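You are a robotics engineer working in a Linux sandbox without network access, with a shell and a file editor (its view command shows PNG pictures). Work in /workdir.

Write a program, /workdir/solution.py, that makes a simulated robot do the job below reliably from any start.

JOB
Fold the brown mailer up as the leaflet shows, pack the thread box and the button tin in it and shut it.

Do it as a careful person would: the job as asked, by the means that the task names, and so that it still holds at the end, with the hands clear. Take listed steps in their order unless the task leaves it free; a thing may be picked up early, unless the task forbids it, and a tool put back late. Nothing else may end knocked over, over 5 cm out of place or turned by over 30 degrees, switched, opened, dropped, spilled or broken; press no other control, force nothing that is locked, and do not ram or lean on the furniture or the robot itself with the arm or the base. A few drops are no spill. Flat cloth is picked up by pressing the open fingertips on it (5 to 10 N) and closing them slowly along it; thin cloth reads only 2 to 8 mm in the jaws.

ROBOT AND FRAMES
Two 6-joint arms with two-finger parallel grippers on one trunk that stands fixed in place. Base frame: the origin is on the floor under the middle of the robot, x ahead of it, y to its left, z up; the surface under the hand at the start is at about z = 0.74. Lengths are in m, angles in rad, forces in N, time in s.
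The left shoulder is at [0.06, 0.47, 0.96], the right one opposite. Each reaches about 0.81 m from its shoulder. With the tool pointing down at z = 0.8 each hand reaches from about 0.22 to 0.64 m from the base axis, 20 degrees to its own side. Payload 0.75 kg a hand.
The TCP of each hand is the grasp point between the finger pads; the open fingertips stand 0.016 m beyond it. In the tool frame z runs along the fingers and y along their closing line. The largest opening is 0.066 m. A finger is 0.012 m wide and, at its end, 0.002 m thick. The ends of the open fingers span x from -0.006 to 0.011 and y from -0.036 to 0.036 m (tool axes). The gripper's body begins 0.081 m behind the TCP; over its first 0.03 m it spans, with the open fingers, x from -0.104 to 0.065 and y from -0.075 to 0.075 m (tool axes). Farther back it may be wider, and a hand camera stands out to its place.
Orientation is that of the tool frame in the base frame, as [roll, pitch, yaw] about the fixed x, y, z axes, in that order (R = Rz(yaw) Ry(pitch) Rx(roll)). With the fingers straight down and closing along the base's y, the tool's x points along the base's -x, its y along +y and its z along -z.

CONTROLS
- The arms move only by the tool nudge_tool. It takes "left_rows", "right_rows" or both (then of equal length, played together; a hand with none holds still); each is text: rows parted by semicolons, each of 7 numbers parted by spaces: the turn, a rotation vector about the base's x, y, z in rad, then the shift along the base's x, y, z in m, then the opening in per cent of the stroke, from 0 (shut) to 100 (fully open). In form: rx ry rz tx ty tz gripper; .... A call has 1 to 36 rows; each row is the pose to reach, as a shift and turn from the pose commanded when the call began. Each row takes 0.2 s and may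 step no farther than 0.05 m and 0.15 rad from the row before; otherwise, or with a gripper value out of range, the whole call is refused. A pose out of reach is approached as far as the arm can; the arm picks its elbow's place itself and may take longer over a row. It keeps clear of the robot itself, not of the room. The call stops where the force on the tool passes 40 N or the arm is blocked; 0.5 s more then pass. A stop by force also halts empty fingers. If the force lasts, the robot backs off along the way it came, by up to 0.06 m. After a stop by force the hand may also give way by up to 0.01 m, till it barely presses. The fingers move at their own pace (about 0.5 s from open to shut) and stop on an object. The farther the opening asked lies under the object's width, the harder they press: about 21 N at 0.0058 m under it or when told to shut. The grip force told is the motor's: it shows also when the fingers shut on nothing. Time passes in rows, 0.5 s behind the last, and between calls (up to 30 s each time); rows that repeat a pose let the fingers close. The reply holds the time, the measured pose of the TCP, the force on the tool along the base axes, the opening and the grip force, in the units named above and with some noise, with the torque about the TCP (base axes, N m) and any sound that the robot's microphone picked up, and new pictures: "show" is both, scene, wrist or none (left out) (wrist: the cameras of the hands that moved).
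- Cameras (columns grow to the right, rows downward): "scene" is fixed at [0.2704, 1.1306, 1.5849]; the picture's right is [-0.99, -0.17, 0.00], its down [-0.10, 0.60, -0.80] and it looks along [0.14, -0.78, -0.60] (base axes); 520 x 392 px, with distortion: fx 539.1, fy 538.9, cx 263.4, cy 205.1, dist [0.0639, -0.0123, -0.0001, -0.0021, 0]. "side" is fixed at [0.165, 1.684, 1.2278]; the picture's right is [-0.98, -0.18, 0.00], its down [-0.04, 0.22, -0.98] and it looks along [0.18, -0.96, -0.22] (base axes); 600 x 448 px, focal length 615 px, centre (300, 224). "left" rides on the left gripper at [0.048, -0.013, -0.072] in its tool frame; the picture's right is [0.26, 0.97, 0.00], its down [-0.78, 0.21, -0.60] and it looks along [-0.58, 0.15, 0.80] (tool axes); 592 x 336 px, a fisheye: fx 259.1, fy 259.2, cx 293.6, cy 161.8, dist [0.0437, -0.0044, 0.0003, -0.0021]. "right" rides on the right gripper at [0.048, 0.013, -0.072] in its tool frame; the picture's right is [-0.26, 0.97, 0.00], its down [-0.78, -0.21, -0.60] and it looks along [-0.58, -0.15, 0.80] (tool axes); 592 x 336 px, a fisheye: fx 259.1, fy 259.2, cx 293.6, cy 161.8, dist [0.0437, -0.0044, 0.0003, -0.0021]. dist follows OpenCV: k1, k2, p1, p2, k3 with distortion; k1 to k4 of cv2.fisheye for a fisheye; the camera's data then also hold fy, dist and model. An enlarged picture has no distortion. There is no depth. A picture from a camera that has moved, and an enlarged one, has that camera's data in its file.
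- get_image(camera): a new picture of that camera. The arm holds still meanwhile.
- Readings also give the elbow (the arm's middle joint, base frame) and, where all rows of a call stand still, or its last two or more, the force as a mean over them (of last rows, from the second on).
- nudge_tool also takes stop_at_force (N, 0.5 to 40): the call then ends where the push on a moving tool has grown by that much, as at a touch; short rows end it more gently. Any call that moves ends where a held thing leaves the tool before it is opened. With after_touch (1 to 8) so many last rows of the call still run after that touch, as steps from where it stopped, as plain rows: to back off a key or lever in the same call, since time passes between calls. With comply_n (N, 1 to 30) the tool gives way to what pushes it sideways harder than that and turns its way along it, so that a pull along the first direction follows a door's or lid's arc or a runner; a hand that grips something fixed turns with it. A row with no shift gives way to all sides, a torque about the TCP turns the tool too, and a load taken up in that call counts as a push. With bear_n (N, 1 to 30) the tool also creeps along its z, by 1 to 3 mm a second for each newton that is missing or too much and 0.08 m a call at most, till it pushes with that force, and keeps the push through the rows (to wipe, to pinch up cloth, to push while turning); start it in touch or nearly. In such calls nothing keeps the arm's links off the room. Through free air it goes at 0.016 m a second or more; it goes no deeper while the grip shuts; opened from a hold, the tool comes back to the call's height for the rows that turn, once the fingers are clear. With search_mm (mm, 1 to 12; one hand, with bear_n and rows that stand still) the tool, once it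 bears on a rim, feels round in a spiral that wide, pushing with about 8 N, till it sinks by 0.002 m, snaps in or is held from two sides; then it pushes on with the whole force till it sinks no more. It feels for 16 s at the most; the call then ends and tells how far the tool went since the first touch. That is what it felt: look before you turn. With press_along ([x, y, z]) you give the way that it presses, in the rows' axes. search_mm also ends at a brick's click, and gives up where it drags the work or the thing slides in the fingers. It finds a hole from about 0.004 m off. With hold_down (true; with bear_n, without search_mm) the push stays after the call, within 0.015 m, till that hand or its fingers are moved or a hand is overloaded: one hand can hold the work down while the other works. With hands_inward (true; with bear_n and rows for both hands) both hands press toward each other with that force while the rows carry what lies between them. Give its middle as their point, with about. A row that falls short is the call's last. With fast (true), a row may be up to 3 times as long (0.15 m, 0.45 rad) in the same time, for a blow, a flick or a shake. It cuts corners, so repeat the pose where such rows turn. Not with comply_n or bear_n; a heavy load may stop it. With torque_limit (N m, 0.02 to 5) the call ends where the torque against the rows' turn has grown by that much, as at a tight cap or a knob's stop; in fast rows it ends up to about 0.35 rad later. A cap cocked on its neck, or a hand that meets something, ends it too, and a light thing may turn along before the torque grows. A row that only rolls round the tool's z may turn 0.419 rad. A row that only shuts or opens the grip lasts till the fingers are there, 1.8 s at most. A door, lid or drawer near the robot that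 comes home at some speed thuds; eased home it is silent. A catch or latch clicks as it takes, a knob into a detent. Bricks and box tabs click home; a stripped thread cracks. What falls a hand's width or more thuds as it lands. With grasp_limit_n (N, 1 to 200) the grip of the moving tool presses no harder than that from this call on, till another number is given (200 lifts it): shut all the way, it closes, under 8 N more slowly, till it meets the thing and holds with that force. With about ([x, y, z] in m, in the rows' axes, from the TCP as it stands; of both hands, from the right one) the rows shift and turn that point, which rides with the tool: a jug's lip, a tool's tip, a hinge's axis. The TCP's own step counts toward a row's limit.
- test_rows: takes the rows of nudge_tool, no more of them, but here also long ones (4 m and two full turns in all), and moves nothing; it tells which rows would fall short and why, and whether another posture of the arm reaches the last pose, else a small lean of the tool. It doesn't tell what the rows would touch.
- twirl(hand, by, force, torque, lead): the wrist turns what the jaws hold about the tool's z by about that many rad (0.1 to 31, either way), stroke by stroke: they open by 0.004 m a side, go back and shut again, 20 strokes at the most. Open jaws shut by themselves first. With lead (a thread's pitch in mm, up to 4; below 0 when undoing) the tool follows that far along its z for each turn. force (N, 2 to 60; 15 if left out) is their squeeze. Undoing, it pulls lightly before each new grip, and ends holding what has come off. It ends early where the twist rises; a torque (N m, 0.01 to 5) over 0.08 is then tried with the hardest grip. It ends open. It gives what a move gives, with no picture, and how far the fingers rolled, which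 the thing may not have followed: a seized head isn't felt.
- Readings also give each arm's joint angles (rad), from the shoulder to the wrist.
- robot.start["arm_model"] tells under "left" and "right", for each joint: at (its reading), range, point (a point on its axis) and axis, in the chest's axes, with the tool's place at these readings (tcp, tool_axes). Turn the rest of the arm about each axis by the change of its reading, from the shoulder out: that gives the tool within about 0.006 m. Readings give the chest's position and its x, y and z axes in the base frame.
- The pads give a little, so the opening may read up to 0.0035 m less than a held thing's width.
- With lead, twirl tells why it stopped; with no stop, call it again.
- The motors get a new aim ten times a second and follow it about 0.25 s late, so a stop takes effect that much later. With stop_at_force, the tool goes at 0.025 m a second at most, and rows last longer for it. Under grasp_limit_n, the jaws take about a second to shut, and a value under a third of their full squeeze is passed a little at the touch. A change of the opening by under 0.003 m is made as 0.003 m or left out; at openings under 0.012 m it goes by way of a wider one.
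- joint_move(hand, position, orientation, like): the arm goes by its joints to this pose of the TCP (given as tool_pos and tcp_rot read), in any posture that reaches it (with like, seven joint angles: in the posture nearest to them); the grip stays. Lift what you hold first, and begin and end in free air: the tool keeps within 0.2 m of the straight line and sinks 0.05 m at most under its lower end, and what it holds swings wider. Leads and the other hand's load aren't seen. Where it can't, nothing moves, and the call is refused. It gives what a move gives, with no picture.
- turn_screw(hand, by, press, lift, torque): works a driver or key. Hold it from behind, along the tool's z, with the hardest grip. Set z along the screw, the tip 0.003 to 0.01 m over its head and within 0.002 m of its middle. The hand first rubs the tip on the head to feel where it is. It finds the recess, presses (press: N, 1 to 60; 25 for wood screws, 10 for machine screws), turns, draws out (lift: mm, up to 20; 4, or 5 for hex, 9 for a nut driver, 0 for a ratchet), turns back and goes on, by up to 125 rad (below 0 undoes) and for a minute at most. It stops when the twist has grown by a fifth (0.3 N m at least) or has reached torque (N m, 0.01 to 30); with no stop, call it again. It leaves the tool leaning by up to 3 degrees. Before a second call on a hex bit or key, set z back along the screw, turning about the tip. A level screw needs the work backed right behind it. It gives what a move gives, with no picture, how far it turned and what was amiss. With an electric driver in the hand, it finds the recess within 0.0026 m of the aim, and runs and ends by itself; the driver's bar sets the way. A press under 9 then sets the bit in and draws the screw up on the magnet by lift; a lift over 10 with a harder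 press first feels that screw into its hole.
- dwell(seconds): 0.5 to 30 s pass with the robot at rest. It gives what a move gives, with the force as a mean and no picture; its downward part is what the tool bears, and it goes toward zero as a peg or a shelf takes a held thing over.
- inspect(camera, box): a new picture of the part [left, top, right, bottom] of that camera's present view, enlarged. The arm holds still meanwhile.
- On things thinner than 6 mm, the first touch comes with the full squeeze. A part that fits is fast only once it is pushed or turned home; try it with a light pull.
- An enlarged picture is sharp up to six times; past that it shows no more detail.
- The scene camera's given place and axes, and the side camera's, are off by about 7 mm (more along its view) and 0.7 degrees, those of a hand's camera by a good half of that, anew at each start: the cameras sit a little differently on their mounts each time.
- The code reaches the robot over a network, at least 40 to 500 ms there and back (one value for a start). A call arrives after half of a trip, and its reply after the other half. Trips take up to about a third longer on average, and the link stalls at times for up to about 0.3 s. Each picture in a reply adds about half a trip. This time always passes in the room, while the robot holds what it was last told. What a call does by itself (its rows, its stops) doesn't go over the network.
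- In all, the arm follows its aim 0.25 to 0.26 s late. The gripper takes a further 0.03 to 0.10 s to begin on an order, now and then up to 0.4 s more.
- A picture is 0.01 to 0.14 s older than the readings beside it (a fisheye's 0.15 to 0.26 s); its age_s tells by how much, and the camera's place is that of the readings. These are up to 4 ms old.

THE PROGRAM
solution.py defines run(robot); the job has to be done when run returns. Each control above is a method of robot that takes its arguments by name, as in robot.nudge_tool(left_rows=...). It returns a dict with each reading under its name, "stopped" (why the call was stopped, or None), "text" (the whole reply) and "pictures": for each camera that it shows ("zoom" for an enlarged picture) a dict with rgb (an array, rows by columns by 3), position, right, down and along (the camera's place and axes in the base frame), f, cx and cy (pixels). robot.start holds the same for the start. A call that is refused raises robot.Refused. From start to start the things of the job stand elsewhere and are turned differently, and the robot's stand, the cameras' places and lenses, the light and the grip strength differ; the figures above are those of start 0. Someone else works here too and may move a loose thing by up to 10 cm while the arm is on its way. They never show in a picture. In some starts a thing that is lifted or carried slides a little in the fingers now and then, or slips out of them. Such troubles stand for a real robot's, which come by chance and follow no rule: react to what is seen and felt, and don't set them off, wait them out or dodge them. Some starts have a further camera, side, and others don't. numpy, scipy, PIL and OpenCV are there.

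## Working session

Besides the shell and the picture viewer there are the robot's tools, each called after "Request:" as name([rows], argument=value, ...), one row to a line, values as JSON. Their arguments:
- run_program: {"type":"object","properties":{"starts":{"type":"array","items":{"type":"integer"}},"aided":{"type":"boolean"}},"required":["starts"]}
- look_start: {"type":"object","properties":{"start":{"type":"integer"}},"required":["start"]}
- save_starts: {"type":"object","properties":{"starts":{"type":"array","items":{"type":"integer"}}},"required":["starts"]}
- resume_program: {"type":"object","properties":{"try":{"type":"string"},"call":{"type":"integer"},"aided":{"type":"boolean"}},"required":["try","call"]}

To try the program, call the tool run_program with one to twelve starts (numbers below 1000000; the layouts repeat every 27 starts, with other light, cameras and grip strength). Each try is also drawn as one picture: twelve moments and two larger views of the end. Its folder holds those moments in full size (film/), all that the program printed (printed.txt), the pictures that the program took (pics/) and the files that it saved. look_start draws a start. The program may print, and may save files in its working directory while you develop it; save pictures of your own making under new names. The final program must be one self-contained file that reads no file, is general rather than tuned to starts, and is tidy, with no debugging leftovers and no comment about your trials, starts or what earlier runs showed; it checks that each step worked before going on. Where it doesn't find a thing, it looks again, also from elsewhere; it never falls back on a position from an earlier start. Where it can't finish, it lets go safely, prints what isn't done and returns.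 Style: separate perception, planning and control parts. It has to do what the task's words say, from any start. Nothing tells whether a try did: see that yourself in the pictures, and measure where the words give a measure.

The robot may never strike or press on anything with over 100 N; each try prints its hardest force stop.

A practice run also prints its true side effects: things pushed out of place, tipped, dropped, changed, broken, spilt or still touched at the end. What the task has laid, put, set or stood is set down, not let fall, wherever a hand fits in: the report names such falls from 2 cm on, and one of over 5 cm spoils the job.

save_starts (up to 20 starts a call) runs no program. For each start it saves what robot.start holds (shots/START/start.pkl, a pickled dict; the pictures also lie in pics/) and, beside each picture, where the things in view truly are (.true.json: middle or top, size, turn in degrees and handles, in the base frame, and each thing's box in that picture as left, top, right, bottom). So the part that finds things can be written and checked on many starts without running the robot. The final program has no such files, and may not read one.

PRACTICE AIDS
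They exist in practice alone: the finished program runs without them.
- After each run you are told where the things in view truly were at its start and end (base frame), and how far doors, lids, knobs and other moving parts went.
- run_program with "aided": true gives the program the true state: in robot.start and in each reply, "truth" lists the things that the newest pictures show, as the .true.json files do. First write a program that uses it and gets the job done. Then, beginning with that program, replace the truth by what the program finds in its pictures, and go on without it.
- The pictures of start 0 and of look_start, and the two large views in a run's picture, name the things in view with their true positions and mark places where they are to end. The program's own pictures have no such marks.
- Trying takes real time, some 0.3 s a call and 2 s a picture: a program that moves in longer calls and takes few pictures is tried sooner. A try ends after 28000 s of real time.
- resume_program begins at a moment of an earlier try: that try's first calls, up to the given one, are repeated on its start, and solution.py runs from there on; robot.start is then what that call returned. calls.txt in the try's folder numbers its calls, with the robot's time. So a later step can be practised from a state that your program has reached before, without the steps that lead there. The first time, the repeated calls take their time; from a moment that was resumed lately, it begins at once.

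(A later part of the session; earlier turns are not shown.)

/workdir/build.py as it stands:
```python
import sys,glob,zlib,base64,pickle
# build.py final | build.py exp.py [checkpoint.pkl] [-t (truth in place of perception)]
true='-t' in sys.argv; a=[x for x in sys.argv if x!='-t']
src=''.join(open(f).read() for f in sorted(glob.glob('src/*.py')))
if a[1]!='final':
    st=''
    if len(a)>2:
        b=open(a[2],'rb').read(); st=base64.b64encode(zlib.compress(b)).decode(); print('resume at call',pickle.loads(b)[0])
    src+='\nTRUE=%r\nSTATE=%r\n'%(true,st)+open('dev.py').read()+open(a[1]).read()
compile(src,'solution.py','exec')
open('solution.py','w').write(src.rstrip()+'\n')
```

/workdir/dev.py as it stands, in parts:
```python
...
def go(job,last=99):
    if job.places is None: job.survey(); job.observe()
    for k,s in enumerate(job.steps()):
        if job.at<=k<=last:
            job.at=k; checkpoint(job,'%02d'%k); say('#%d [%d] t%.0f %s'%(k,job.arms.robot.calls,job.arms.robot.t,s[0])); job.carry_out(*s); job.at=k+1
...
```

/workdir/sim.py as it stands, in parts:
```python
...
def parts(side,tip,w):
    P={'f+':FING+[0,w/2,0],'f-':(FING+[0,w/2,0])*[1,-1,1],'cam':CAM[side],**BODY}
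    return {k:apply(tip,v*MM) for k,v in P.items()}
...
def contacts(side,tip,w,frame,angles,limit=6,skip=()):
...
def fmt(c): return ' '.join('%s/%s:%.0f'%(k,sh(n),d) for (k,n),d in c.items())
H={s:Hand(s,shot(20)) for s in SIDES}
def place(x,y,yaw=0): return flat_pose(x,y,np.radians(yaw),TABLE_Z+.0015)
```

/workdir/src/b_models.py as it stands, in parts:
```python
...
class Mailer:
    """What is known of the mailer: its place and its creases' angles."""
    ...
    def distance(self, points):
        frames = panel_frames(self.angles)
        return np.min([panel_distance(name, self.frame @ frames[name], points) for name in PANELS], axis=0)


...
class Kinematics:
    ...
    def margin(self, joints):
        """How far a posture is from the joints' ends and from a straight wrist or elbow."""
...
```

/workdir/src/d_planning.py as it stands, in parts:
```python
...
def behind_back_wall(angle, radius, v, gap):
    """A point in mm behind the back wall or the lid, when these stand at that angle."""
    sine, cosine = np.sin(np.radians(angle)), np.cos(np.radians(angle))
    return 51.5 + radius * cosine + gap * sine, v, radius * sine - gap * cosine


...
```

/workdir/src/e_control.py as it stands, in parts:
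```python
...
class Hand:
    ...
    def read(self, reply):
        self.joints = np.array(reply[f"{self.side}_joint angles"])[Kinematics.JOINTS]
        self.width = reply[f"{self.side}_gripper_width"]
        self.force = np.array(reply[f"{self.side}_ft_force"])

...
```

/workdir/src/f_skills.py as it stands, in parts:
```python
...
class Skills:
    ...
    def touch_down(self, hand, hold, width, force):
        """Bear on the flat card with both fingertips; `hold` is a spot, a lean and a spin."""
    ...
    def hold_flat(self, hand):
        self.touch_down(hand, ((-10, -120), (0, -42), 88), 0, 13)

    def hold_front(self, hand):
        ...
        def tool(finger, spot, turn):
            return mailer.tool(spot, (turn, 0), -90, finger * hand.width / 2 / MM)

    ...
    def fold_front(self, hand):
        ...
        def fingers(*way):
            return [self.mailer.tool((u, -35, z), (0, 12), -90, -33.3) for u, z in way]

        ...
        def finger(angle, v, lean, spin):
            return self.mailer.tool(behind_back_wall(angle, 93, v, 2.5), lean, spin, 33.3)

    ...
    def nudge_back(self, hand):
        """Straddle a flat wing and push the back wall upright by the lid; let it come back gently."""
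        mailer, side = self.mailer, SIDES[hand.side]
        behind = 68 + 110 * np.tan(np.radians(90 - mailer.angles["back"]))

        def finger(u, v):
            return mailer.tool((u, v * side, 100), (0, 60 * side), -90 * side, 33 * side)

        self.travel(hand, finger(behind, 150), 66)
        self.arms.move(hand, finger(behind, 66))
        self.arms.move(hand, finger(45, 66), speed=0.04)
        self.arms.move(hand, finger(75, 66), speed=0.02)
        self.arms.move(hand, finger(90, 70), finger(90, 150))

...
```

```bash
cd /workdir; cat sim.py att.py load.py sheet.py tools.py lg2.py exp.py; grep -n "hold_flat\|hold_outer" -A6 old/src_058/*.py | head -60
```

```text
from load import *
from scipy.spatial import cKDTree, ConvexHull
def surf(V,step=3.):
    V=np.array(V,float); H=ConvexHull(V); out=[]
    for s in H.simplices:
        a,b,c=V[s]; n=int(max(np.linalg.norm(b-a),np.linalg.norm(c-a),np.linalg.norm(c-b))/step)+1
        out+=[a+(b-a)*i/n+(c-a)*j/n for i in range(n+1) for j in range(n+1-i)]
    P=np.array(out); _,k=np.unique(np.round(P/step*1.3),axis=0,return_index=True); return np.vstack([V,P[k]])
def slab(*levels): return [(x-2.5,y,-h) for h,xs,ys in levels for x in xs for y in ys]
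FING=surf(slab((0,(-2.4,7.5),(.3,2.5)),(62,(-26,20),(6,27)),(86,(-20,16),(6,27))),2.)
BODY={'rail':surf(slab((86,(-27,27),(-76,76)),(116,(-27,27),(-76,76))),5),'motor':surf(slab((116,(-35,30),(-25,25)),(225,(-35,30),(-28,28))),7),
      'd405':surf(slab((113,(-110,-62),(-22,22)),(158,(-100,-30),(-22,22))),6)}
CAM={s:surf(slab((80,(40,66),(-13*k-12,-13*k+12)),(105,(27,62),(-13*k-12,-13*k+12))),5) for s,k in SIDES.items()}
def parts(side,tip,w):
    P={'f+':FING+[0,w/2,0],'f-':(FING+[0,w/2,0])*[1,-1,1],'cam':CAM[side],**BODY}
    return {k:apply(tip,v*MM) for k,v in P.items()}
def arm_points(hand,q):
    _,pts,_=hand.kinematics.chain(q); return np.linspace(pts[2],pts[4],12)
def panel_dist(name,frame,P):
    q=apply(inverse(frame),P); o=PANELS[name].outline[:,:2]; a=o; d=np.roll(o,-1,0)-o
    t=np.clip(((q[:,None,:2]-a)*d).sum(-1)/(d*d).sum(-1),0,1); e=np.linalg.norm(q[:,None,:2]-a-t[...,None]*d,axis=-1).min(1)
    e=np.where(inside_outline(PANELS[name].outline,q),0,e); z=np.abs(q[:,2])-.0015
    return np.where(e>0,np.hypot(e,np.maximum(z,0)),z)
def platform_dist(P):
    return np.hypot(np.maximum(P[:,0]-.17,0),np.maximum(P[:,2]-.833,0)+np.maximum(.785-P[:,2],0)).min()
def contacts(side,tip,w,frame,angles,limit=6,skip=()):
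    out={}; F=panel_frames(angles)
    for k,P in parts(side,tip,w).items():
        z=(P[:,2].min()-TABLE_Z)*1000
        if z<limit and k[0]!='f': out[k,'table']=z
        d=platform_dist(P)*1000
        if d<12: out[k,'PLAT']=d
        c=P.mean(0); r=np.linalg.norm(P-c,axis=1).max()
        for n in PANELS:
            if n in skip: continue
            f=frame@F[n]
            if panel_dist(n,f,c[None])[0]>r+limit*MM: continue
            d=panel_dist(n,f,P).min()*1000
            if d<limit: out[k,n]=d
    return out
def hand_gap(a,b):
    A=np.vstack(list(parts(*a).values())); B=np.vstack(list(parts(*b).values()))
    return cKDTree(A).query(B[::2])[0].min()*1000
def sh(n): return ''.join(w[0] for w in n.split()).upper() if ' ' in n else n
def fmt(c): return ' '.join('%s/%s:%.0f'%(k,sh(n),d) for (k,n),d in c.items())
H={s:Hand(s,shot(20)) for s in SIDES}
def place(x,y,yaw=0): return flat_pose(x,y,np.radians(yaw),TABLE_Z+.0015)
from sim import *
import itertools
FS=FING[::3]
BP={s:np.vstack([CAM[s][::3]]+[v[::3] for v in BODY.values()])*MM for s in SIDES}
def fingers(w,act):
    a,b=(FS+[0,w/2,0])*MM,(FS+[0,w/2,0])*[1,-1,1]*MM
    return (np.vstack([a,b]),np.zeros((0,3))) if act==0 else ((a,b) if act>0 else (b,a))
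def clear(side,T,w,ang,allowed,act=0,frame=None,goods=False):
    """T in mailer frame. returns (clearance mm, who)"""
    F=panel_frames(ang); fa,fo=fingers(w,act); B=apply(T,np.vstack([BP[side],fo])); FA=apply(T,fa); best=(99,'')
    for n in PANELS:
        P=B if (n in allowed or n=='floor') else np.vstack([B,FA])
        q=apply(inverse(F[n]),P); P=P[np.abs(q[:,2])<best[0]*MM+.002]
        if len(P): best=min(best,(panel_dist(n,F[n],P).min()*1000,sh(n)))
    best=min(best,(B[:,2].min()*1000+1.5,'table'))
    W=apply(frame,B); best=min(best,(platform_dist(W)*1000-5,'plat'))
    if goods:
        k=W[:,1]<-.045
        if k.any(): best=min(best,((W[k,2].min()-TABLE_Z)*1000-30,'goods'))
    return best
def search(side,steps,frames,lus,lvs,spins,top=12,goods=False,minm=.1):
    """steps: (point mm, finger mm, width mm, angles, allowed)"""
    res=[]; h=H[side]; Z=Mailer(np.eye(4))
    for lu,lv,sp in itertools.product(lus,lvs,spins):
        Ts=[Z.tool(p,(lu,lv),sp,f(sp) if callable(f) else f) for p,f,w,a,al in steps]
        qs=[[h.joints_for(fr@T) for T in Ts] for fr in frames]
        mg=min(h.kinematics.margin(q) for r in qs for q in r)
        if mg<minm: continue
        swing=max(np.abs(np.diff(r,axis=0)).max() for r in qs) if len(Ts)>1 else 0
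        if swing>2: continue
        cl=(99,'',0)
        for k,(T,(p,f,w,a,al)) in enumerate(zip(Ts,steps)):
            f=f(sp) if callable(f) else f
            cl=min(cl,(*clear(side,T,w,a,al,int(np.sign(f)),frames[0],goods),k))
            if cl[0]<-1: break
        res.append((min(cl[0],15)+min(mg,.3)*30,cl[0],lu,lv,sp,mg,np.degrees(swing),cl[1:]))
    for r in sorted(res,reverse=True)[:top]: print('  cl %.0f lean (%d,%d) spin %d margin %.2f swing %.0f %s'%r[1:])
EARS={s+' '+e+' ear':93 for s in SIDES for e in('front','back')}
import glob,pickle
exec(''.join(open(f).read() for f in sorted(glob.glob('/workdir/src/*.py'))))
STATE=''; TRUE=False
exec(open('/workdir/dev.py').read())
from tools import load as loadpic, sheet
def shot(s): return pickle.load(open(f'/workdir/shots/{s}/start.pkl','rb'))
def shot_truth(s):
    th={}
    for f in glob.glob(f'/workdir/shots/{s}/pics/*.true.json'):
        for t in json.load(open(f))['things']: th[t['name']]=t
    return th
import sys,glob,os
from tools import sheet
# sheet.py run [cols] [width] [from] [to] [pattern]
a=sys.argv+[None]*6; d=sorted(glob.glob('runs/%03d_*'%int(a[1])))[0]
f=sorted(glob.glob(d+'/pics/*%s.png'%(a[6] or 'zoom*')))[int(a[4] or 0):int(a[5] or 99)]
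print([os.path.basename(x)[:-4] for x in f]); sheet(f,'v/a.png',int(a[2] or 4),int(a[3] or 400))
import json,glob,pickle,numpy as np,cv2
from PIL import Image
def load(path):
    c=json.load(open(path[:-4]+'.json')); c['rgb']=np.array(Image.open(path).convert('RGB')); return c
def project(c,P):
    P=np.asarray(P,float); R=np.array([c['right'],c['down'],c['along']]); q=(P-np.array(c['position']))@R.T
    fx=c['f']; fy=c.get('fy',fx); m=c.get('model'); d=c.get('dist')
    if m=='fisheye':
        r=np.hypot(q[...,0],q[...,1]); th=np.arctan2(r,q[...,2]); t2=th*th
        s=th*(1+t2*(d[0]+t2*(d[1]+t2*(d[2]+t2*d[3]))))/np.maximum(r,1e-9); x=q[...,0]*s; y=q[...,1]*s
    else:
        x=q[...,0]/q[...,2]; y=q[...,1]/q[...,2]
        if m=='radial':
            r2=x*x+y*y; k=1+r2*(d[0]+r2*(d[1]+r2*d[4])); x,y=x*k+2*d[2]*x*y+d[3]*(r2+2*x*x),y*k+d[2]*(r2+2*y*y)+2*d[3]*x*y
    return np.stack([fx*x+c['cx'],fy*y+c['cy']],-1)
def rectify(c,o,yaw,z,ur,vr,res):
    u=np.arange(ur[1],ur[0],-res); v=np.arange(vr[1],vr[0],-res); U,V=np.meshgrid(u,v,indexing='ij')
    P=np.stack([o[0]+U*np.cos(yaw)-V*np.sin(yaw),o[1]+U*np.sin(yaw)+V*np.cos(yaw),np.full_like(U,z)],-1)
    p=project(c,P).astype(np.float32); return cv2.remap(c['rgb'],p[...,0],p[...,1],cv2.INTER_CUBIC)
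def sheet(files,out,cols,w=None):
    ims=[Image.open(f) if isinstance(f,str) else Image.fromarray(f) for f in files]
    if w: ims=[i.resize((w,int(i.height*w/i.width)),Image.LANCZOS) for i in ims]
    W=max(i.width for i in ims); H=max(i.height for i in ims); rows=(len(ims)+cols-1)//cols
    S=Image.new('RGB',(W*cols,H*rows))
    for k,i in enumerate(ims): S.paste(i,(W*(k%cols),H*(k//cols)))
    S.save(out)
import sys
from load import *
np.set_printoptions(precision=1,suppress=True,linewidth=200)
d=glob.glob('runs/%03d_*'%int(sys.argv[1]))[0]; s=sys.argv[2]
log=pickle.load(open(d+'/log.pkl','rb')); c,o=pickle.load(open(d+'/ck_end.pkl','rb')); job=loadobj(o); A=job.arms; H=A.hands[s]; Mi=inverse(job.mailer.frame)
for e in log:
    r=e['r']
    if int(sys.argv[3])<=e['call']<=int(sys.argv[4]) and s+'_joint angles' in r:
        h=e['hands'][s]; H.read(r); H.aim=h['aim']
        print(e['call'],e['fn'][:5],e['moved'],(r['stopped'] or '')[:40],'tip',apply(Mi,H.tip[:3,3])*1000,'goal',apply(Mi,H.goal[:3,3])*1000,'cmd-meas',(h['cmd'][:3,3]-np.array(r[s+'_tool_pos']))*1000,'F',r[s+'_ft_force'],'w%.1f g%.0f'%(H.width*1000,r[s+'_grip_force']))
def experiment(job):
    A=job.arms; L,R=A.left,A.right; M=job.mailer
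    job.pinch_side(L,-22,35,0); truth(job); true_frame(job)
    job.fold_tuck(); job.fold_wing(R); job.park(R); job.let_go(L); truth(job); true_frame(job)
    checkpoint(job,'flaps')
    job.shut_lid(); job.park(L); snap(job)
```

```bash
cd /workdir; python3 - <<'E'
import re
p='src/f_skills.py'; s=open(p).read()
s=s.replace('''        self.touch_down(hand, ((-10, -120), (0, -42), 88), 0, 13)
''','''        """Bear on the flat right side, away from the wall that is to be folded next."""
        u, lean = (10, 38) if self.mailer.angles["front"] < 72 else (-15, 42)
        self.touch_down(hand, ((u, -120), (0, -lean), 89), 0, 13)
''')
s=s.replace('''behind = 68 + 110 * np.tan''','''behind = 68 + 120 * np.tan''')
s=s.replace('''return mailer.tool((u, v * side, 100), (0, 60 * side), -90 * side, 33 * side)''','''return mailer.tool((u, v * side, 112), (0, 48 * side), -90 * side, 33 * side)''')
s=s.replace('''finger(45, 66), speed=0.04''','''finger(44, 66), speed=0.04''')
open(p,'w').write(s)
E
time python3 dry.py 20 -c -e
```

```text
  1 prise_front 1024  left margin 0.44 gap 2 
  1 prise_front 1026  left margin 0.46 gap 2 
  1 prise_front 1028  left margin 0.56 gap 1 
  2 fold_front 1038  left margin 0.36 gap 1 
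  2 fold_front 1041  left margin 0.58 gap 1 
  5 fold_back 1065  left margin 0.29 gap 71 rail/LW:-1
  5 fold_back 1069  left margin 0.40 gap 80 rail/lid:1 rail/tuck:-1 rail/LW:-1
  6 fold_ear 1101  left margin 0.65 gap 175 cam/LW:0
  6 fold_ear 1103  left margin 0.66 gap 179 cam/LW:4
  8 fold_ear 1101  right margin 0.14 gap 101 d405/RW:2
  12 roll_side 1129  right margin 0.31 gap 13 
  12 roll_side 1132  right margin 0.26 gap 35 rail/RI:-1
  14 roll_side 1132  left margin 0.46 gap 39 rail/LI:-1
  21 shut_lid 1270  left margin 0.66 gap 86 rail/tuck:0
  21 shut_lid 1271  left margin 0.74 gap 89 rail/tuck:2
  21 shut_lid 1274  left margin 0.76 gap 74 rail/tuck:-1
20 done 606 s
real	1m20.382s
user	1m20.247s
sys	0m0.116s
```

```bash
cd /workdir; time python3 dry.py $(seq 0 26) 2>&1 | grep -v "^  " 
```

```text
0 done 604 s
1 done 577 s
2 done 596 s
3 done 598 s
4 done 579 s
5 done 570 s
6 done 584 s
7 done 581 s
8 done 600 s
9 done 583 s
10 done 578 s
11 done 571 s
12 done 604 s
13 done 593 s
14 done 581 s
15 done 613 s
16 done 604 s
17 done 609 s
18 done 600 s
19 done 573 s
20 done 584 s
21 done 595 s
22 done 584 s
23 done 574 s
24 done 593 s
25 done 569 s
26 done 604 s
real	6m35.262s
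user	6m34.436s
sys	0m0.350s
```

```bash
cd /workdir; ls old old/src_058; grep -n "touch_down\|hold_\|def hold" old/src_058/*.py | head -40; cat > t.py <<'E'
from sim import *
M=Mailer(place(.355,.215))
def gap(a,b):
    A=parts(*a);B=parts(*b)
    return min((cKDTree(x).query(y)[0].min()*1000,k,l) for k,x in A.items() for l,y in B.items())
Ls=[(M.tool((-42.5,0,3),(t,0),-90,w/2),w) for t,w in((-2.4,66),(20,44),(40,44))]+[(M.tool((u,-35,z),(0,12),-90,-33.3),66) for u,z in((-118,6),(-72,42),(-13,23))]
for spot,lean,spin in [((10,-120),38,89),((10,-120),45,89),((10,-135),38,89),((10,-135),42,89),((10,-130),42,89),((10,-125),45,89)]:
    R=M.tool((*spot,1.5),(0,-lean),spin)
    print(spot,lean,[ '%.0f %s/%s'%gap(('left',T,w),('right',R,0)) for T,w in Ls], H['right'].margin(R),fmt(contacts('right',R,0,M.frame,{},10)))
E
python3 t.py
```

```text
old:
src_058

old/src_058:
a_geometry.py
b_models.py
c_perception.py
d_planning.py
e_control.py
f_job.py
old/src_058/f_job.py:52:    def touch_down(self, hand, holds, force, places=()):
old/src_058/f_job.py:79:        self.touch_down(hand, holds, 10, [shifted(mailer.frame, shift)])
old/src_058/f_job.py:238:    def hold_floor(self, hand):
(10, -120) 38 ['45 d405/rail', '2 d405/d405', '5 d405/d405', '52 d405/d405', '7 d405/d405', '1 d405/d405'] 0.2562135287879601 f+/RO:-1 f-/RO:-1
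(10, -120) 45 ['53 d405/d405', '18 d405/d405', '20 d405/d405', '53 d405/d405', '13 d405/d405', '1 d405/d405'] 0.2673809921711192 f+/RO:-1 f-/RO:-1 f-/RT:10
(10, -135) 38 ['52 d405/d405', '13 d405/d405', '15 d405/d405', '53 d405/d405', '11 d405/d405', '1 d405/d405'] 0.29420275696761666 f+/RO:-1 f+/RT:3 f+/RI:8 f-/RO:-1 f-/RT:3 f-/RI:7
(10, -135) 42 ['55 d405/d405', '24 d405/d405', '26 d405/d405', '54 d405/d405', '17 d405/d405', '7 d405/d405'] 0.30020665450634976 f+/RO:-1 f+/RT:2 f+/RI:7 f-/RO:-1 f-/RT:2 f-/RI:6
(10, -130) 42 ['53 d405/d405', '20 d405/d405', '21 d405/d405', '53 d405/d405', '14 d405/d405', '2 d405/d405'] 0.2887921346432809 f+/RO:-1 f+/RT:5 f+/RI:10 f-/RO:-1 f-/RT:5 f-/RI:9
(10, -125) 45 ['55 d405/d405', '23 d405/d405', '25 d405/d405', '54 d405/d405', '16 d405/d405', '5 d405/d405'] 0.2788205985583607 f+/RO:-1 f+/RT:7 f-/RO:-1 f-/RT:7
```

```bash
cd /workdir; cat > t.py <<'E'
from sim import *
import itertools
Z=Mailer(np.eye(4)); Ms=[Mailer(place(x,.215)) for x in (.355,.44)]
def cloud(side,T,w): return np.vstack(list(parts(side,T,w).values()))[::3]
front=[(Z.tool((-42.5,0,3),(t,0),-90,w/2),w) for t,w in((-2.4,66),(20,44),(40,44))]+[(Z.tool((u,-35,z),(0,12),-90,-33.3),66) for u,z in((-118,6),(-72,42),(-36,45),(-13,23))]
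back=[(Z.tool(behind_back_wall(a,r,50,4),l,s),0) for a,r,l,s in((92,93,(28,40),-80),(122,87,(15,18),-90),(152,82,(0,10),-90))]
tree=cKDTree(np.vstack([cloud('left',T,w) for T,w in front+back]))
res=[]
for u,v,lu,lv,sp in itertools.product((-15,0,10),(-120,-128),(-15,0,10),(34,38,42,46),(40,60,75,90,110,130)):
    R=Z.tool((u,v,1.5),(lu,-lv),sp); m=min(H['right'].margin(M.frame@R) for M in Ms)
    if m<.15: continue
    P=cloud('right',R,0); g=tree.query(P)[0].min()*1000
    B=np.vstack([x for k,x in parts('right',R,0).items() if k[0]!='f'])[::3]
    cl=min(Mailer.distance(type('M',(),dict(frame=np.eye(4),angles=a)),B).min() for a in({'front':140},{'front':82,'back':100},{'front':82,'back':140},{'front':82,'back':120},{'front':82,'back':80}))*1000
    res.append((min(g,cl*1.5,(B[:,2].min()*1000-22)*1.5),g,cl,B[:,2].min()*1000,m,u,v,lu,lv,sp))
for r in sorted(res,reverse=True)[:25]: print('%.0f gap %.0f card %.0f low %.0f margin %.2f (%d,%d) lean (%d,-%d) spin %d'%r)
E
time python3 t.py
```

```text
5 gap 5 card 4 low 32 margin 0.17 (10,-128) lean (-15,-34) spin 40
3 gap 3 card 6 low 32 margin 0.17 (0,-128) lean (-15,-34) spin 40
3 gap 3 card 15 low 25 margin 0.16 (-15,-128) lean (0,-42) spin 60
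3 gap 3 card 5 low 27 margin 0.17 (0,-128) lean (-15,-34) spin 60
3 gap 3 card 3 low 27 margin 0.17 (10,-128) lean (-15,-34) spin 60
2 gap 2 card 11 low 25 margin 0.18 (10,-128) lean (-15,-34) spin 75
2 gap 2 card 14 low 24 margin 0.16 (-15,-120) lean (-15,-34) spin 90
2 gap 2 card 9 low 27 margin 0.16 (-15,-120) lean (-15,-34) spin 110
2 gap 2 card 17 low 24 margin 0.17 (0,-128) lean (-15,-34) spin 90
2 gap 2 card 6 low 32 margin 0.17 (-15,-120) lean (-15,-34) spin 40
2 gap 2 card 14 low 24 margin 0.17 (0,-120) lean (-15,-34) spin 90
1 gap 1 card 15 low 25 margin 0.17 (0,-128) lean (-15,-34) spin 75
1 gap 1 card 10 low 27 margin 0.18 (10,-128) lean (-15,-34) spin 110
1 gap 1 card 12 low 24 margin 0.15 (10,-120) lean (-15,-34) spin 90
1 gap 1 card 12 low 25 margin 0.17 (-15,-120) lean (-15,-34) spin 75
1 gap 1 card 15 low 24 margin 0.18 (10,-128) lean (-15,-34) spin 90
1 gap 1 card 7 low 27 margin 0.17 (-15,-120) lean (-15,-34) spin 60
1 gap 1 card 1 low 27 margin 0.18 (0,-120) lean (-15,-34) spin 110
1 gap 1 card 8 low 25 margin 0.17 (0,-120) lean (-15,-34) spin 75
1 gap 1 card 2 low 27 margin 0.15 (10,-120) lean (-15,-34) spin 110
1 gap 1 card 3 low 27 margin 0.17 (0,-120) lean (-15,-34) spin 60
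1 gap 1 card 2 low 32 margin 0.17 (0,-120) lean (-15,-34) spin 40
0 gap 1 card 0 low 22 margin 0.18 (0,-120) lean (-15,-34) spin 130
0 gap 1 card 7 low 22 margin 0.16 (0,-128) lean (-15,-34) spin 130
0 gap 0 card 8 low 27 margin 0.17 (0,-128) lean (-15,-34) spin 110
real	0m3.839s
user	0m3.994s
sys	0m0.044s
```

```bash
cd /workdir; cat > t.py <<'E'
from sim import *
import itertools
Z=Mailer(np.eye(4)); Ms=[Mailer(place(x,.215)) for x in (.355,.44)]
def cloud(side,T,w): return np.vstack(list(parts(side,T,w).values()))[::2]
pr=[(Z.tool((-42.5,0,3),(t,0),-90,w/2),w) for t,w in((-2.4,66),(20,44),(40,44))]
ff=lambda v,l:[(Z.tool((u,v,z),(0,l),-90,-33.3),66) for u,z in((-118,6),(-72,42),(-36,45),(-13,23))]
back=[(Z.tool(behind_back_wall(a,r,50,4),l,s),0) for a,r,l,s in((92,93,(28,40),-80),(122,87,(15,18),-90),(152,82,(0,10),-90))]
trees=[cKDTree(np.vstack([cloud('left',T,w) for T,w in x])) for x in (pr,ff(-35,12),ff(-35,22),ff(-28,22),back)]
for u,v,lv in itertools.product((-15,-5,5),(-120,-128,-134),(38,42,45)):
    R=Z.tool((u,v,1.5),(0,-lv),89); m=min(H['right'].margin(M.frame@R) for M in Ms)
    P=cloud('right',R,0); g=[t.query(P)[0].min()*1000 for t in trees]
    B=np.vstack([x for k,x in parts('right',R,0).items() if k[0]!='f'])[::3]
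    cl=[Mailer.distance(type('M',(),dict(frame=np.eye(4),angles=a)),B).min()*1000 for a in({'front':140},{'front':82,'back':100},{'front':82,'back':140})]
    print(u,v,lv,np.round(g),np.round(cl),'low %.0f m %.2f'%(B[:,2].min()*1000,m))
print([min(H['left'].margin(M.frame@T) for T,w in ff(-28,l) for M in Ms) for l in (12,22)])
E
time python3 t.py
```

```text
-15 -120 38 [ 2.  2. 11. 15. 61.] [25. 19. 24.] low 25 m 0.12
-15 -120 42 [ 8.  3. 18. 24. 72.] [19. 19. 19.] low 19 m 0.13
-15 -120 45 [17.  2. 25. 32. 80.] [15. 15. 15.] low 13 m 0.14
-15 -128 38 [ 6.  2. 16. 22. 69.] [29. 21. 29.] low 25 m 0.14
-15 -128 42 [16.  1. 25. 32. 79.] [23. 23. 23.] low 19 m 0.16
-15 -128 45 [24.  8. 33. 40. 88.] [20. 20. 20.] low 13 m 0.17
-15 -134 38 [11.  3. 21. 27. 75.] [31. 23. 31.] low 25 m 0.16
-15 -134 42 [22.  6. 31. 38. 85.] [27. 27. 27.] low 19 m 0.18
-15 -134 45 [30. 14. 39. 46. 94.] [24. 24. 24.] low 13 m 0.18
-5 -120 38 [ 2.  1. 10. 15. 61.] [24. 11. 22.] low 25 m 0.09
-5 -120 42 [ 9.  3. 18. 24. 72.] [18. 13. 18.] low 19 m 0.11
-5 -120 45 [17.  1. 25. 32. 80.] [14. 14. 14.] low 13 m 0.12
-5 -128 38 [ 6.  2. 16. 22. 69.] [27. 13. 27.] low 25 m 0.11
-5 -128 42 [17.  1. 25. 32. 79.] [22. 18. 22.] low 19 m 0.13
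-5 -128 45 [25.  9. 33. 40. 88.] [19. 19. 19.] low 13 m 0.14
-5 -134 38 [12.  2. 21. 27. 75.] [30. 16. 30.] low 25 m 0.13
-5 -134 42 [22.  6. 31. 37. 85.] [26. 22. 26.] low 19 m 0.15
-5 -134 45 [30. 14. 39. 45. 94.] [23. 23. 23.] low 13 m 0.16
5 -120 38 [ 2.  2. 10. 15. 61.] [24.  6. 21.] low 25 m 0.05
5 -120 42 [ 9.  2. 18. 24. 72.] [18. 10. 18.] low 19 m 0.08
5 -120 45 [18.  1. 25. 32. 80.] [14. 14. 14.] low 13 m 0.09
5 -128 38 [ 6.  2. 16. 22. 69.] [27.  9. 27.] low 25 m 0.08
5 -128 42 [17.  1. 25. 31. 79.] [22. 15. 22.] low 19 m 0.10
5 -128 45 [25.  8. 33. 39. 88.] [19. 19. 19.] low 13 m 0.11
5 -134 38 [12.  2. 21. 27. 75.] [30. 13. 30.] low 25 m 0.10
5 -134 42 [23.  6. 30. 37. 85.] [26. 19. 26.] low 19 m 0.12
5 -134 45 [31. 14. 38. 45. 94.] [23. 23. 23.] low 13 m 0.13
[np.float64(0.32487695516166026), np.float64(0.24381172857732714)]
real	0m17.010s
user	0m17.095s
sys	0m0.095s
```

```bash
cd /workdir; python3 - <<'E'
p='src/f_skills.py'; s=open(p).read()
s=s.replace('''        """Bear on the flat right side, away from the wall that is to be folded next."""
        u, lean = (10, 38) if self.mailer.angles["front"] < 72 else (-15, 42)
        self.touch_down(hand, ((u, -120), (0, -lean), 89), 0, 13)
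''','''        self.touch_down(hand, ((-15, -129), (0, -41), 89), 0, 13)
''')
s=s.replace('''self.mailer.tool((u, -35, z), (0, 12), -90, -33.3)''','''self.mailer.tool((u, -32, z), (0, 21), -90, -33.3)''')
open(p,'w').write(s)
E
cat > exp.py <<'E'
def experiment(job): go(job)
E
python3 dry.py 20 -c | head -20; python3 build.py exp.py -t
```

```text
  1 prise_front 1022  left margin 0.44 gap 15 
  1 prise_front 1026  left margin 0.56 gap 7 
  5 fold_back 1063  left margin 0.29 gap 77 rail/LW:-1
  5 fold_back 1067  left margin 0.40 gap 86 rail/lid:1 rail/tuck:-1 rail/LW:-1
  6 fold_ear 1099  left margin 0.65 gap 181 cam/LW:0
  6 fold_ear 1101  left margin 0.66 gap 187 cam/LW:4
  8 fold_ear 1099  right margin 0.14 gap 101 d405/RW:2
  12 roll_side 1127  right margin 0.31 gap 13 
  12 roll_side 1130  right margin 0.26 gap 35 rail/RI:-1
  14 roll_side 1130  left margin 0.46 gap 39 rail/LI:-1
  21 shut_lid 1268  left margin 0.66 gap 86 rail/tuck:0
  21 shut_lid 1269  left margin 0.74 gap 89 rail/tuck:2
  21 shut_lid 1272  left margin 0.76 gap 74 rail/tuck:-1
20 done 585 s
```

```bash
cd /workdir; grep -n "def hold_flat" -A2 src/f_skills.py; grep -n "(u, -32, z)" src/f_skills.py; cat exp.py; tail -3 solution.py; ls runs | tail -3
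```

```text
35:    def hold_flat(self, hand):
36-        self.touch_down(hand, ((-15, -129), (0, -41), 89), 0, 13)
37-
139:            return [self.mailer.tool((u, -32, z), (0, 21), -90, -33.3) for u, z in way]
def experiment(job): go(job)
    checkpoint(job,'end'); pickle.dump(job.arms.robot.log,open('log.pkl','wb')); pickle.dump(job.arms.robot.obs,open('obs.pkl','wb'))
    open('say.txt','w').write('\n'.join(LOG)+'\n'); print('step',job.at,out[:200])
def experiment(job): go(job)
056_start20
057_start20
058_start20
```

Request:
run_program(starts=[20,1,8], aided=true)

```text
start 20: the program ran to its end; ended at 437 s after 212 calls; force stops 0; side effects: none; picture: runs/059_start20/film.png
truly, at the start (base frame, m): brown mailer middle [0.335, 0.095, 0.741], turned -80.0 degrees; thread box middle [0.421, -0.202, 0.753], turned 24.0 degrees; brown mailer inside top [0.339, 0.095, 0.743], turned -80.0 degrees; button tin middle [0.461, -0.277, 0.752], turned 38.0 degrees; brown mailer back wall middle [0.415, 0.109, 0.741], turned to -0.0 degrees (shut 90.0, open 0.0); brown mailer front wall middle [0.256, 0.08, 0.741], turned to -0.0 degrees (shut 90.0, open 0.0); brown mailer left outer wall middle [0.314, 0.211, 0.741], turned to -0.0 degrees (shut 90.0, open 0.0); brown mailer right outer wall middle [0.356, -0.022, 0.741], turned to -0.0 degrees (shut 90.0, open 0.0); brown mailer left back ear middle [0.394, 0.214, 0.741], turned to 0.0 degrees (shut 90.0, open 0.0); brown mailer left front ear middle [0.238, 0.186, 0.741], turned to -0.0 degrees (shut 90.0, open 0.0); brown mailer right back ear middle [0.432, 0.003, 0.741], turned to 0.0 degrees (shut 90.0, open 0.0); brown mailer right front ear middle [0.276, -0.025, 0.741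], turned to -0.0 degrees (shut 90.0, open 0.0); brown mailer left wall top middle [0.308, 0.243, 0.741], turned to -0.0 degrees (shut 90.0, open 0.0); brown mailer right wall top middle [0.362, -0.054, 0.741], turned to -0.0 degrees (shut 90.0, open 0.0); brown mailer lid middle [0.493, 0.123, 0.741], turned to -0.0 degrees (shut 90.0, open 0.0); brown mailer left inner wall middle [0.303, 0.275, 0.741], turned to -0.0 degrees (shut 90.0, open 0.0)
truly, at the end (base frame, m): brown mailer middle [0.357, 0.202, 0.741], turned -95.0 degrees; thread box middle [0.421, -0.202, 0.753], turned 24.0 degrees; brown mailer inside top [0.361, 0.202, 0.743], turned -95.0 degrees; button tin middle [0.461, -0.277, 0.752], turned 38.0 degrees; brown mailer right lid wing middle [0.433, 0.097, 0.845], turned to 1.3 degrees (shut 90.0, open 0.0); brown mailer left lid wing middle [0.445, 0.293, 0.847], turned to 13.8 degrees (shut 90.0, open 0.0); brown mailer left front ear middle [0.324, 0.292, 0.775], turned to 85.9 degrees (shut 90.0, open 0.0); brown mailer right front ear middle [0.287, 0.1, 0.768], turned to -0.7 degrees (shut 90.0, open 0.0); brown mailer left inner wall middle [0.371, 0.384, 0.742], turned to 0.0 degrees (shut 90.0, open 0.0); brown mailer tuck flap middle [0.462, 0.194, 0.918], turned to -0.0 degrees (shut 90.0, open 0.0); brown mailer right inner wall middle [0.342, 0.02, 0.742], turned to -0.0 degrees (shut 90.0, open 0.0); brown mailer left wall top middle [0.369, 0.353, 0.742], turned to -0.0 degrees (shut 90.0, open 0.0); brown mailer right wall top middle [0.344, 0.052, 0.742], turned to 1.3 degrees (shut 90.0, open 0.0); brown mailer left back ear middle [0.403, 0.284, 0.776], turned to 88.4 degrees (shut 90.0, open 0.0); brown mailer right back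 ear middle [0.409, 0.09, 0.768], turned to -0.9 degrees (shut 90.0, open 0.0); brown mailer left outer wall middle [0.366, 0.32, 0.742], turned to 0.0 degrees (shut 90.0, open 0.0)
truly, parts that move: brown mailer back wall turns from 90 (shut) to 0 (open) degrees: -0 at the start, -0.1 to 142.4 on the way, 69.9 at the end; brown mailer front wall turns from 90 (shut) to 0 (open) degrees: -0 at the start, -0 to 139.8 on the way, 70.8 at the end; brown mailer left outer wall turns from 90 (shut) to 0 (open) degrees: -0 at the start, -0 to 0.7 on the way, 0 at the end; brown mailer right outer wall turns from 90 (shut) to 0 (open) degrees: -0 at the start, -0 to 7.2 on the way, 0 at the end; brown mailer left back ear turns from 90 (shut) to 0 (open) degrees: 0 at the start, -13.1 to 154.2 on the way, 88.4 at the end; brown mailer left front ear turns from 90 (shut) to 0 (open) degrees: -0 at the start, -6.8 to 149.7 on the way, 85.9 at the end; brown mailer right back ear turns from 90 (shut) to 0 (open) degrees: 0 at the start, -13.1 to 6.6 on the way, -0.9 at the end; brown mailer right front ear turns from 90 (shut) to 0 (open) degrees: -0 at the start, -6.8 to 6.7 on the way, -0.7 at the end
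11 [334.8  92.3 740.2] [0.  0.  9.9] [2.5 2.  2.  1.4 2.9 0.9 0.7 1.  0.9 1.  1.8]
step 8 FAILURE Failure('the left hand cannot reach [0.3 0.3 0.8]') [('go', 1594), ('carry_out', 1481), ('fold_ear', 1376), ('hold', 1334), ('hold_front', 938), ('pinch', 922), ('travel', 903), ('travel', 860

start 1: the program ran to its end; ended at 304 s after 163 calls; force stops 0; side effects: none; picture: runs/059_start1/film.png
truly, at the start (base frame, m): brown mailer middle [0.313, 0.189, 0.741], turned -86.0 degrees; thread box middle [0.367, -0.094, 0.753], turned -76.0 degrees; brown mailer inside top [0.317, 0.19, 0.743], turned -86.0 degrees; button tin middle [0.286, -0.119, 0.752], turned -62.0 degrees; brown mailer back wall middle [0.394, 0.196, 0.741], turned to -0.0 degrees (shut 90.0, open 0.0); brown mailer left back ear middle [0.384, 0.303, 0.741], turned to 0.0 degrees (shut 90.0, open 0.0); brown mailer lid middle [0.473, 0.202, 0.741], turned to -0.0 degrees (shut 90.0, open 0.0); brown mailer left lid wing middle [0.466, 0.3, 0.741], turned to 0.0 degrees (shut 90.0, open 0.0); brown mailer left outer wall middle [0.304, 0.307, 0.741], turned to -0.0 degrees (shut 90.0, open 0.0); brown mailer left wall top middle [0.301, 0.34, 0.741], turned to -0.0 degrees (shut 90.0, open 0.0); brown mailer right back ear middle [0.401, 0.088, 0.741], turned to 0.0 degrees (shut 90.0, open 0.0); brown mailer tuck flap middle [0.549, 0.207, 0.741], turned to -0.0 degrees (shut 90.0, open 0.0); brown mailer right lid wing middle [0.481, 0.103, 0.741], turned to 0.0 degrees (shut 90.0, open 0.0); brown mailer left inner wall middle [0.299, 0.372, 0.741], turned to -0.0 degrees (shut 90.0, open 0.0); brown mailer front wall middle [0.233, 0.183, 0.741], turned to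 0.0 degrees (shut 90.0, open 0.0); brown mailer left front ear middle [0.225, 0.29, 0.741], turned to -0.0 degrees (shut 90.0, open 0.0)
truly, at the end (base frame, m): brown mailer middle [0.351, 0.206, 0.741], turned -93.0 degrees; thread box middle [0.367, -0.094, 0.753], turned -76.0 degrees; brown mailer inside top [0.355, 0.206, 0.743], turned -93.0 degrees; button tin middle [0.286, -0.119, 0.752], turned -62.0 degrees; brown mailer left front ear middle [0.317, 0.295, 0.775], turned to 86.4 degrees (shut 90.0, open 0.0); brown mailer front wall middle [0.291, 0.21, 0.769], turned to 72.8 degrees (shut 90.0, open 0.0); brown mailer left outer wall middle [0.357, 0.324, 0.742], turned to 0.0 degrees (shut 90.0, open 0.0); brown mailer left back ear middle [0.395, 0.289, 0.775], turned to 90.5 degrees (shut 90.0, open 0.0); brown mailer left wall top middle [0.359, 0.357, 0.742], turned to 0.2 degrees (shut 90.0, open 0.0); brown mailer left lid wing middle [0.435, 0.301, 0.847], turned to 7.4 degrees (shut 90.0, open 0.0); brown mailer back wall middle [0.412, 0.203, 0.77], turned to 71.3 degrees (shut 90.0, open 0.0); brown mailer left inner wall middle [0.361, 0.389, 0.742], turned to 0.1 degrees (shut 90.0, open 0.0); brown mailer lid middle [0.432, 0.202, 0.846], turned to 6.3 degrees (shut 90.0, open 0.0); brown mailer right front ear middle [0.286, 0.102, 0.768], turned to -0.6 degrees (shut 90.0, open 0.0); brown mailer tuck flap middle [0.449, 0.201, 0.92], turned to 0.0 degrees (shut 90.0, open 0.0); brown mailer right lid wing middle [0.427, 0.104, 0.846], turned to 1.3 degrees (shut 90.0, open 0.0)
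truly, parts that move: brown mailer back wall turns from 90 (shut) to 0 (open) degrees: -0 at the start, -0 to 142.2 on the way, 71.3 at the end; brown mailer left back ear turns from 90 (shut) to 0 (open) degrees: 0 at the start, -12.5 to 158.9 on the way, 90.5 at the end; brown mailer lid turns from 90 (shut) to 0 (open) degrees: -0 at the start, -0 to 20.3 on the way, 6.3 at the end; brown mailer left lid wing turns from 90 (shut) to 0 (open) degrees: 0 at the start, 0 to 14.3 on the way, 7.4 at the end; brown mailer left outer wall turns from 90 (shut) to 0 (open) degrees: -0 at the start, -0.1 to 0.5 on the way, 0 at the end; brown mailer left wall top turns from 90 (shut) to 0 (open) degrees: -0 at the start, -0 to 0.2 on the way, 0.2 at the end; brown mailer right back ear turns from 90 (shut) to 0 (open) degrees: 0 at the start, -12.5 to 1.4 on the way, -0.9 at the end; brown mailer tuck flap turns from 90 (shut) to 0 (open) degrees: -0 at the start, -0 to -0 on the way, 0 at the end
11 [312.6 190.1 740.5] [0.  0.  4.5] [1.7 1.5 2.2 1.4 1.3 2.8 1.3 3.2 3.8 1.3 1.7]
step 8 FAILURE Failure('the left hand cannot reach [0.3 0.2 0.8]') [('go', 1594), ('carry_out', 1481), ('fold_ear', 1376), ('hold', 1334), ('hold_front', 938), ('pinch', 924), ('move', 852), ('line', 778)]

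start 8: the program ran to its end; ended at 99 s after 57 calls; force stops 1, the hardest at 40 N; side effects: parcel right side is still touched; picture: runs/059_start8/film.png
truly, at the start (base frame, m): brown mailer middle [0.404, 0.17, 0.741], turned -85.0 degrees; thread box middle [0.561, -0.13, 0.753], turned -106.0 degrees; brown mailer inside top [0.408, 0.171, 0.743], turned -85.0 degrees; button tin middle [0.478, -0.113, 0.752], turned -92.0 degrees; brown mailer left outer wall middle [0.393, 0.288, 0.741], turned to -0.0 degrees (shut 90.0, open 0.0); brown mailer left back ear middle [0.473, 0.285, 0.741], turned to 0.0 degrees (shut 90.0, open 0.0); brown mailer left wall top middle [0.39, 0.321, 0.741], turned to -0.0 degrees (shut 90.0, open 0.0); brown mailer left front ear middle [0.315, 0.27, 0.741], turned to -0.0 degrees (shut 90.0, open 0.0); brown mailer back wall middle [0.485, 0.178, 0.741], turned to -0.0 degrees (shut 90.0, open 0.0); brown mailer front wall middle [0.323, 0.163, 0.741], turned to 0.0 degrees (shut 90.0, open 0.0); brown mailer left inner wall middle [0.387, 0.352, 0.741], turned to -0.0 degrees (shut 90.0, open 0.0); brown mailer left lid wing middle [0.555, 0.283, 0.741], turned to 0.0 degrees (shut 90.0, open 0.0); brown mailer lid middle [0.564, 0.185, 0.741], turned to -0.0 degrees (shut 90.0, open 0.0); brown mailer right outer wall middle [0.415, 0.053, 0.741], turned to -0.0 degrees (shut 90.0, open 0.0); brown mailer right back ear middle [0.493, 0.071, 0.741], turned to 0.0 degrees (shut 90.0, open 0.0); brown mailer right front ear middle [0.335, 0.056, 0.741], turned to -0.0 degrees (shut 90.0, open 0.0)
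truly, at the end (base frame, m): brown mailer middle [0.431, 0.224, 0.741], turned -88.0 degrees; thread box middle [0.561, -0.13, 0.753], turned -106.0 degrees; brown mailer inside top [0.435, 0.224, 0.743], turned -88.0 degrees; button tin middle [0.478, -0.113, 0.752], turned -92.0 degrees; brown mailer front wall middle [0.35, 0.221, 0.742], turned to 0.0 degrees (shut 90.0, open 0.0); brown mailer right wall top middle [0.435, 0.073, 0.742], turned to 0.3 degrees (shut 90.0, open 0.0); brown mailer right outer wall middle [0.434, 0.106, 0.741], turned to -0.0 degrees (shut 90.0, open 0.0); brown mailer right inner wall middle [0.436, 0.041, 0.742], turned to -0.0 degrees (shut 90.0, open 0.0); brown mailer right front ear middle [0.354, 0.114, 0.742], turned to 0.0 degrees (shut 90.0, open 0.0); brown mailer right back ear middle [0.513, 0.119, 0.742], turned to 0.0 degrees (shut 90.0, open 0.0); brown mailer left front ear middle [0.348, 0.329, 0.742], turned to 0.0 degrees (shut 90.0, open 0.0); brown mailer left outer wall middle [0.428, 0.342, 0.742], turned to 0.0 degrees (shut 90.0, open 0.0); brown mailer back wall middle [0.512, 0.226, 0.741], turned to -0.0 degrees (shut 90.0, open 0.0); brown mailer left wall top middle [0.427, 0.375, 0.742], turned to -0.0 degrees (shut 90.0, open 0.0); brown mailer right lid wing middle [0.594, 0.13, 0.742], turned to 0.0 degrees (shut 90.0, open 0.0); brown mailer left back ear middle [0.507, 0.333, 0.742], turned to 0.0 degrees (shut 90.0, open 0.0)
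truly, parts that move: brown mailer left outer wall turns from 90 (shut) to 0 (open) degrees: -0 at the start, -0 to -0 on the way, 0 at the end; brown mailer left back ear turns from 90 (shut) to 0 (open) degrees: 0 at the start, 0 to 0 on the way, 0 at the end; brown mailer left wall top turns from 90 (shut) to 0 (open) degrees: -0 at the start, -0 to -0 on the way, -0 at the end; brown mailer left front ear turns from 90 (shut) to 0 (open) degrees: -0 at the start, -0 to -0 on the way, 0 at the end; brown mailer back wall turns from 90 (shut) to 0 (open) degrees: -0 at the start, -0 to -0 on the way, -0 at the end; brown mailer front wall turns from 90 (shut) to 0 (open) degrees: 0 at the start, 0 to 0 on the way, 0 at the end; brown mailer left inner wall turns from 90 (shut) to 0 (open) degrees: -0 at the start, -0 to -0 on the way, -0 at the end; brown mailer left lid wing turns from 90 (shut) to 0 (open) degrees: 0 at the start, 0 to 0 on the way, 0 at the end
11 [397.7 171.6 741.5] [0. 0. 5.] [1.1 2.7 2.5 1.7 1.8 0.8 1.7 1.9 1.6 1.8 1.3]
step 1 FAILURE Stopped('stopped in row 2 (left hand): the force on the tool passed its limit at 40 N (the readings are from after the stop); the commanded pose is now the measured one') [('go', 1594), ('carr
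```

```bash
cd /workdir; for s in 20 1 8; do echo == $s; cat runs/059_start$s/say.txt | cut -c1-220; done
```

```text
== 20
 O[32] (335 95 741 y10 t0) 
#0 [32] t72 bring the blank within reach
 O[45] (370 216 741 y4 t0) 
#1 [45] t94 prise the front wall up
 O[52] (367 212 742 y5 t0) 
 O[67] (367 211 742 y4 t0) front=0
 O[83] (372 210 742 y2 t0) front=0
  [95] stop stopped in row 2 (left hand): the held thing left 
 O[101] (373 209 742 y2 t0) front=19
#2 [101] t202 fold the front wall
 O[111] (385 206 741 y-2 t0) front=82
#3 [111] t229 bring the mailer nearer
 O[118] (385 205 742 y-2 t0) front=82
 O[127] (383 206 742 y-2 t0) front=87
 O[132] (355 217 742 y-1 t0) 
#4 [132] t259 lift the back wall
 O[140] (355 216 742 y0 t0) front=82
 O[150] (353 214 742 y2 t0) front=87
 O[174] (357 203 741 y-5 t0) front=82 back=40
#5 [174] t332 fold the back wall
 O[181] (357 202 741 y-5 t0) back=84 lid=5 LW=14
#6 [181] t359 fold the left back ear in
 O[194] (357 202 741 y-5 t0) back=70 LBE=88
#7 [194] t394 fold the left front ear in
 O[205] (357 202 741 y-5 t0) front=71 LFE=86
#8 [205] t426 fold the right back ear in
 O[212] (357 202 741 y-5 t0) front=71
FAILURE Failure('the left hand cannot reach [0.3 0.3 0.8]') [('go', 1594), ('carry_out', 1481), ('fold_ear', 1376), ('hold', 1334), ('hold_front', 938), ('pinch', 922), ('travel', 903), ('travel', 860), ('plan_travel', 6
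== 1
 O[32] (313 189 741 y4 t0) 
#0 [32] t63 bring the blank within reach
 O[45] (360 225 742 y2 t0) 
#1 [45] t78 prise the front wall up
 O[52] (359 224 742 y3 t0) 
  [64] stop stopped in row 2 (left hand): the held thing left 
 O[70] (360 221 742 y2 t0) front=19
#2 [70] t117 fold the front wall
 O[81] (372 218 742 y-3 t0) front=84
#3 [81] t143 bring the mailer nearer
#4 [81] t143 lift the back wall
 O[88] (372 217 742 y-3 t0) front=84
 O[98] (371 216 742 y-2 t0) front=87
 O[121] (351 207 741 y-3 t0) front=84 back=41
#5 [121] t203 fold the back wall
 O[128] (351 207 741 y-3 t0) back=84 lid=6 LW=7
#6 [128] t228 fold the left back ear in
 O[141] (351 207 741 y-3 t0) back=71 LBE=90
#7 [141] t259 fold the left front ear in
 O[153] (351 206 741 y-3 t0) front=73
#8 [153] t290 fold the right back ear in
 O[160] (351 206 741 y-3 t0) front=73 LFE=86
FAILURE Failure('the left hand cannot reach [0.3 0.2 0.8]') [('go', 1594), ('carry_out', 1481), ('fold_ear', 1376), ('hold', 1334), ('hold_front', 938), ('pinch', 924), ('move', 852), ('line', 778)]
== 8
 O[32] (404 170 741 y5 t0) 
#0 [32] t64 bring the blank within reach
 O[45] (434 229 742 y1 t0) 
#1 [45] t82 prise the front wall up
 O[52] (431 224 742 y2 t0) 
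  [57] stop stopped in row 2 (left hand): the force on the too
FAILURE Stopped('stopped in row 2 (left hand): the force on the tool passed its limit at 40 N (the readings are from after the stop); the commanded pose is now the measured one') [('go', 1594), ('carry_out', 1481), ('pri
```

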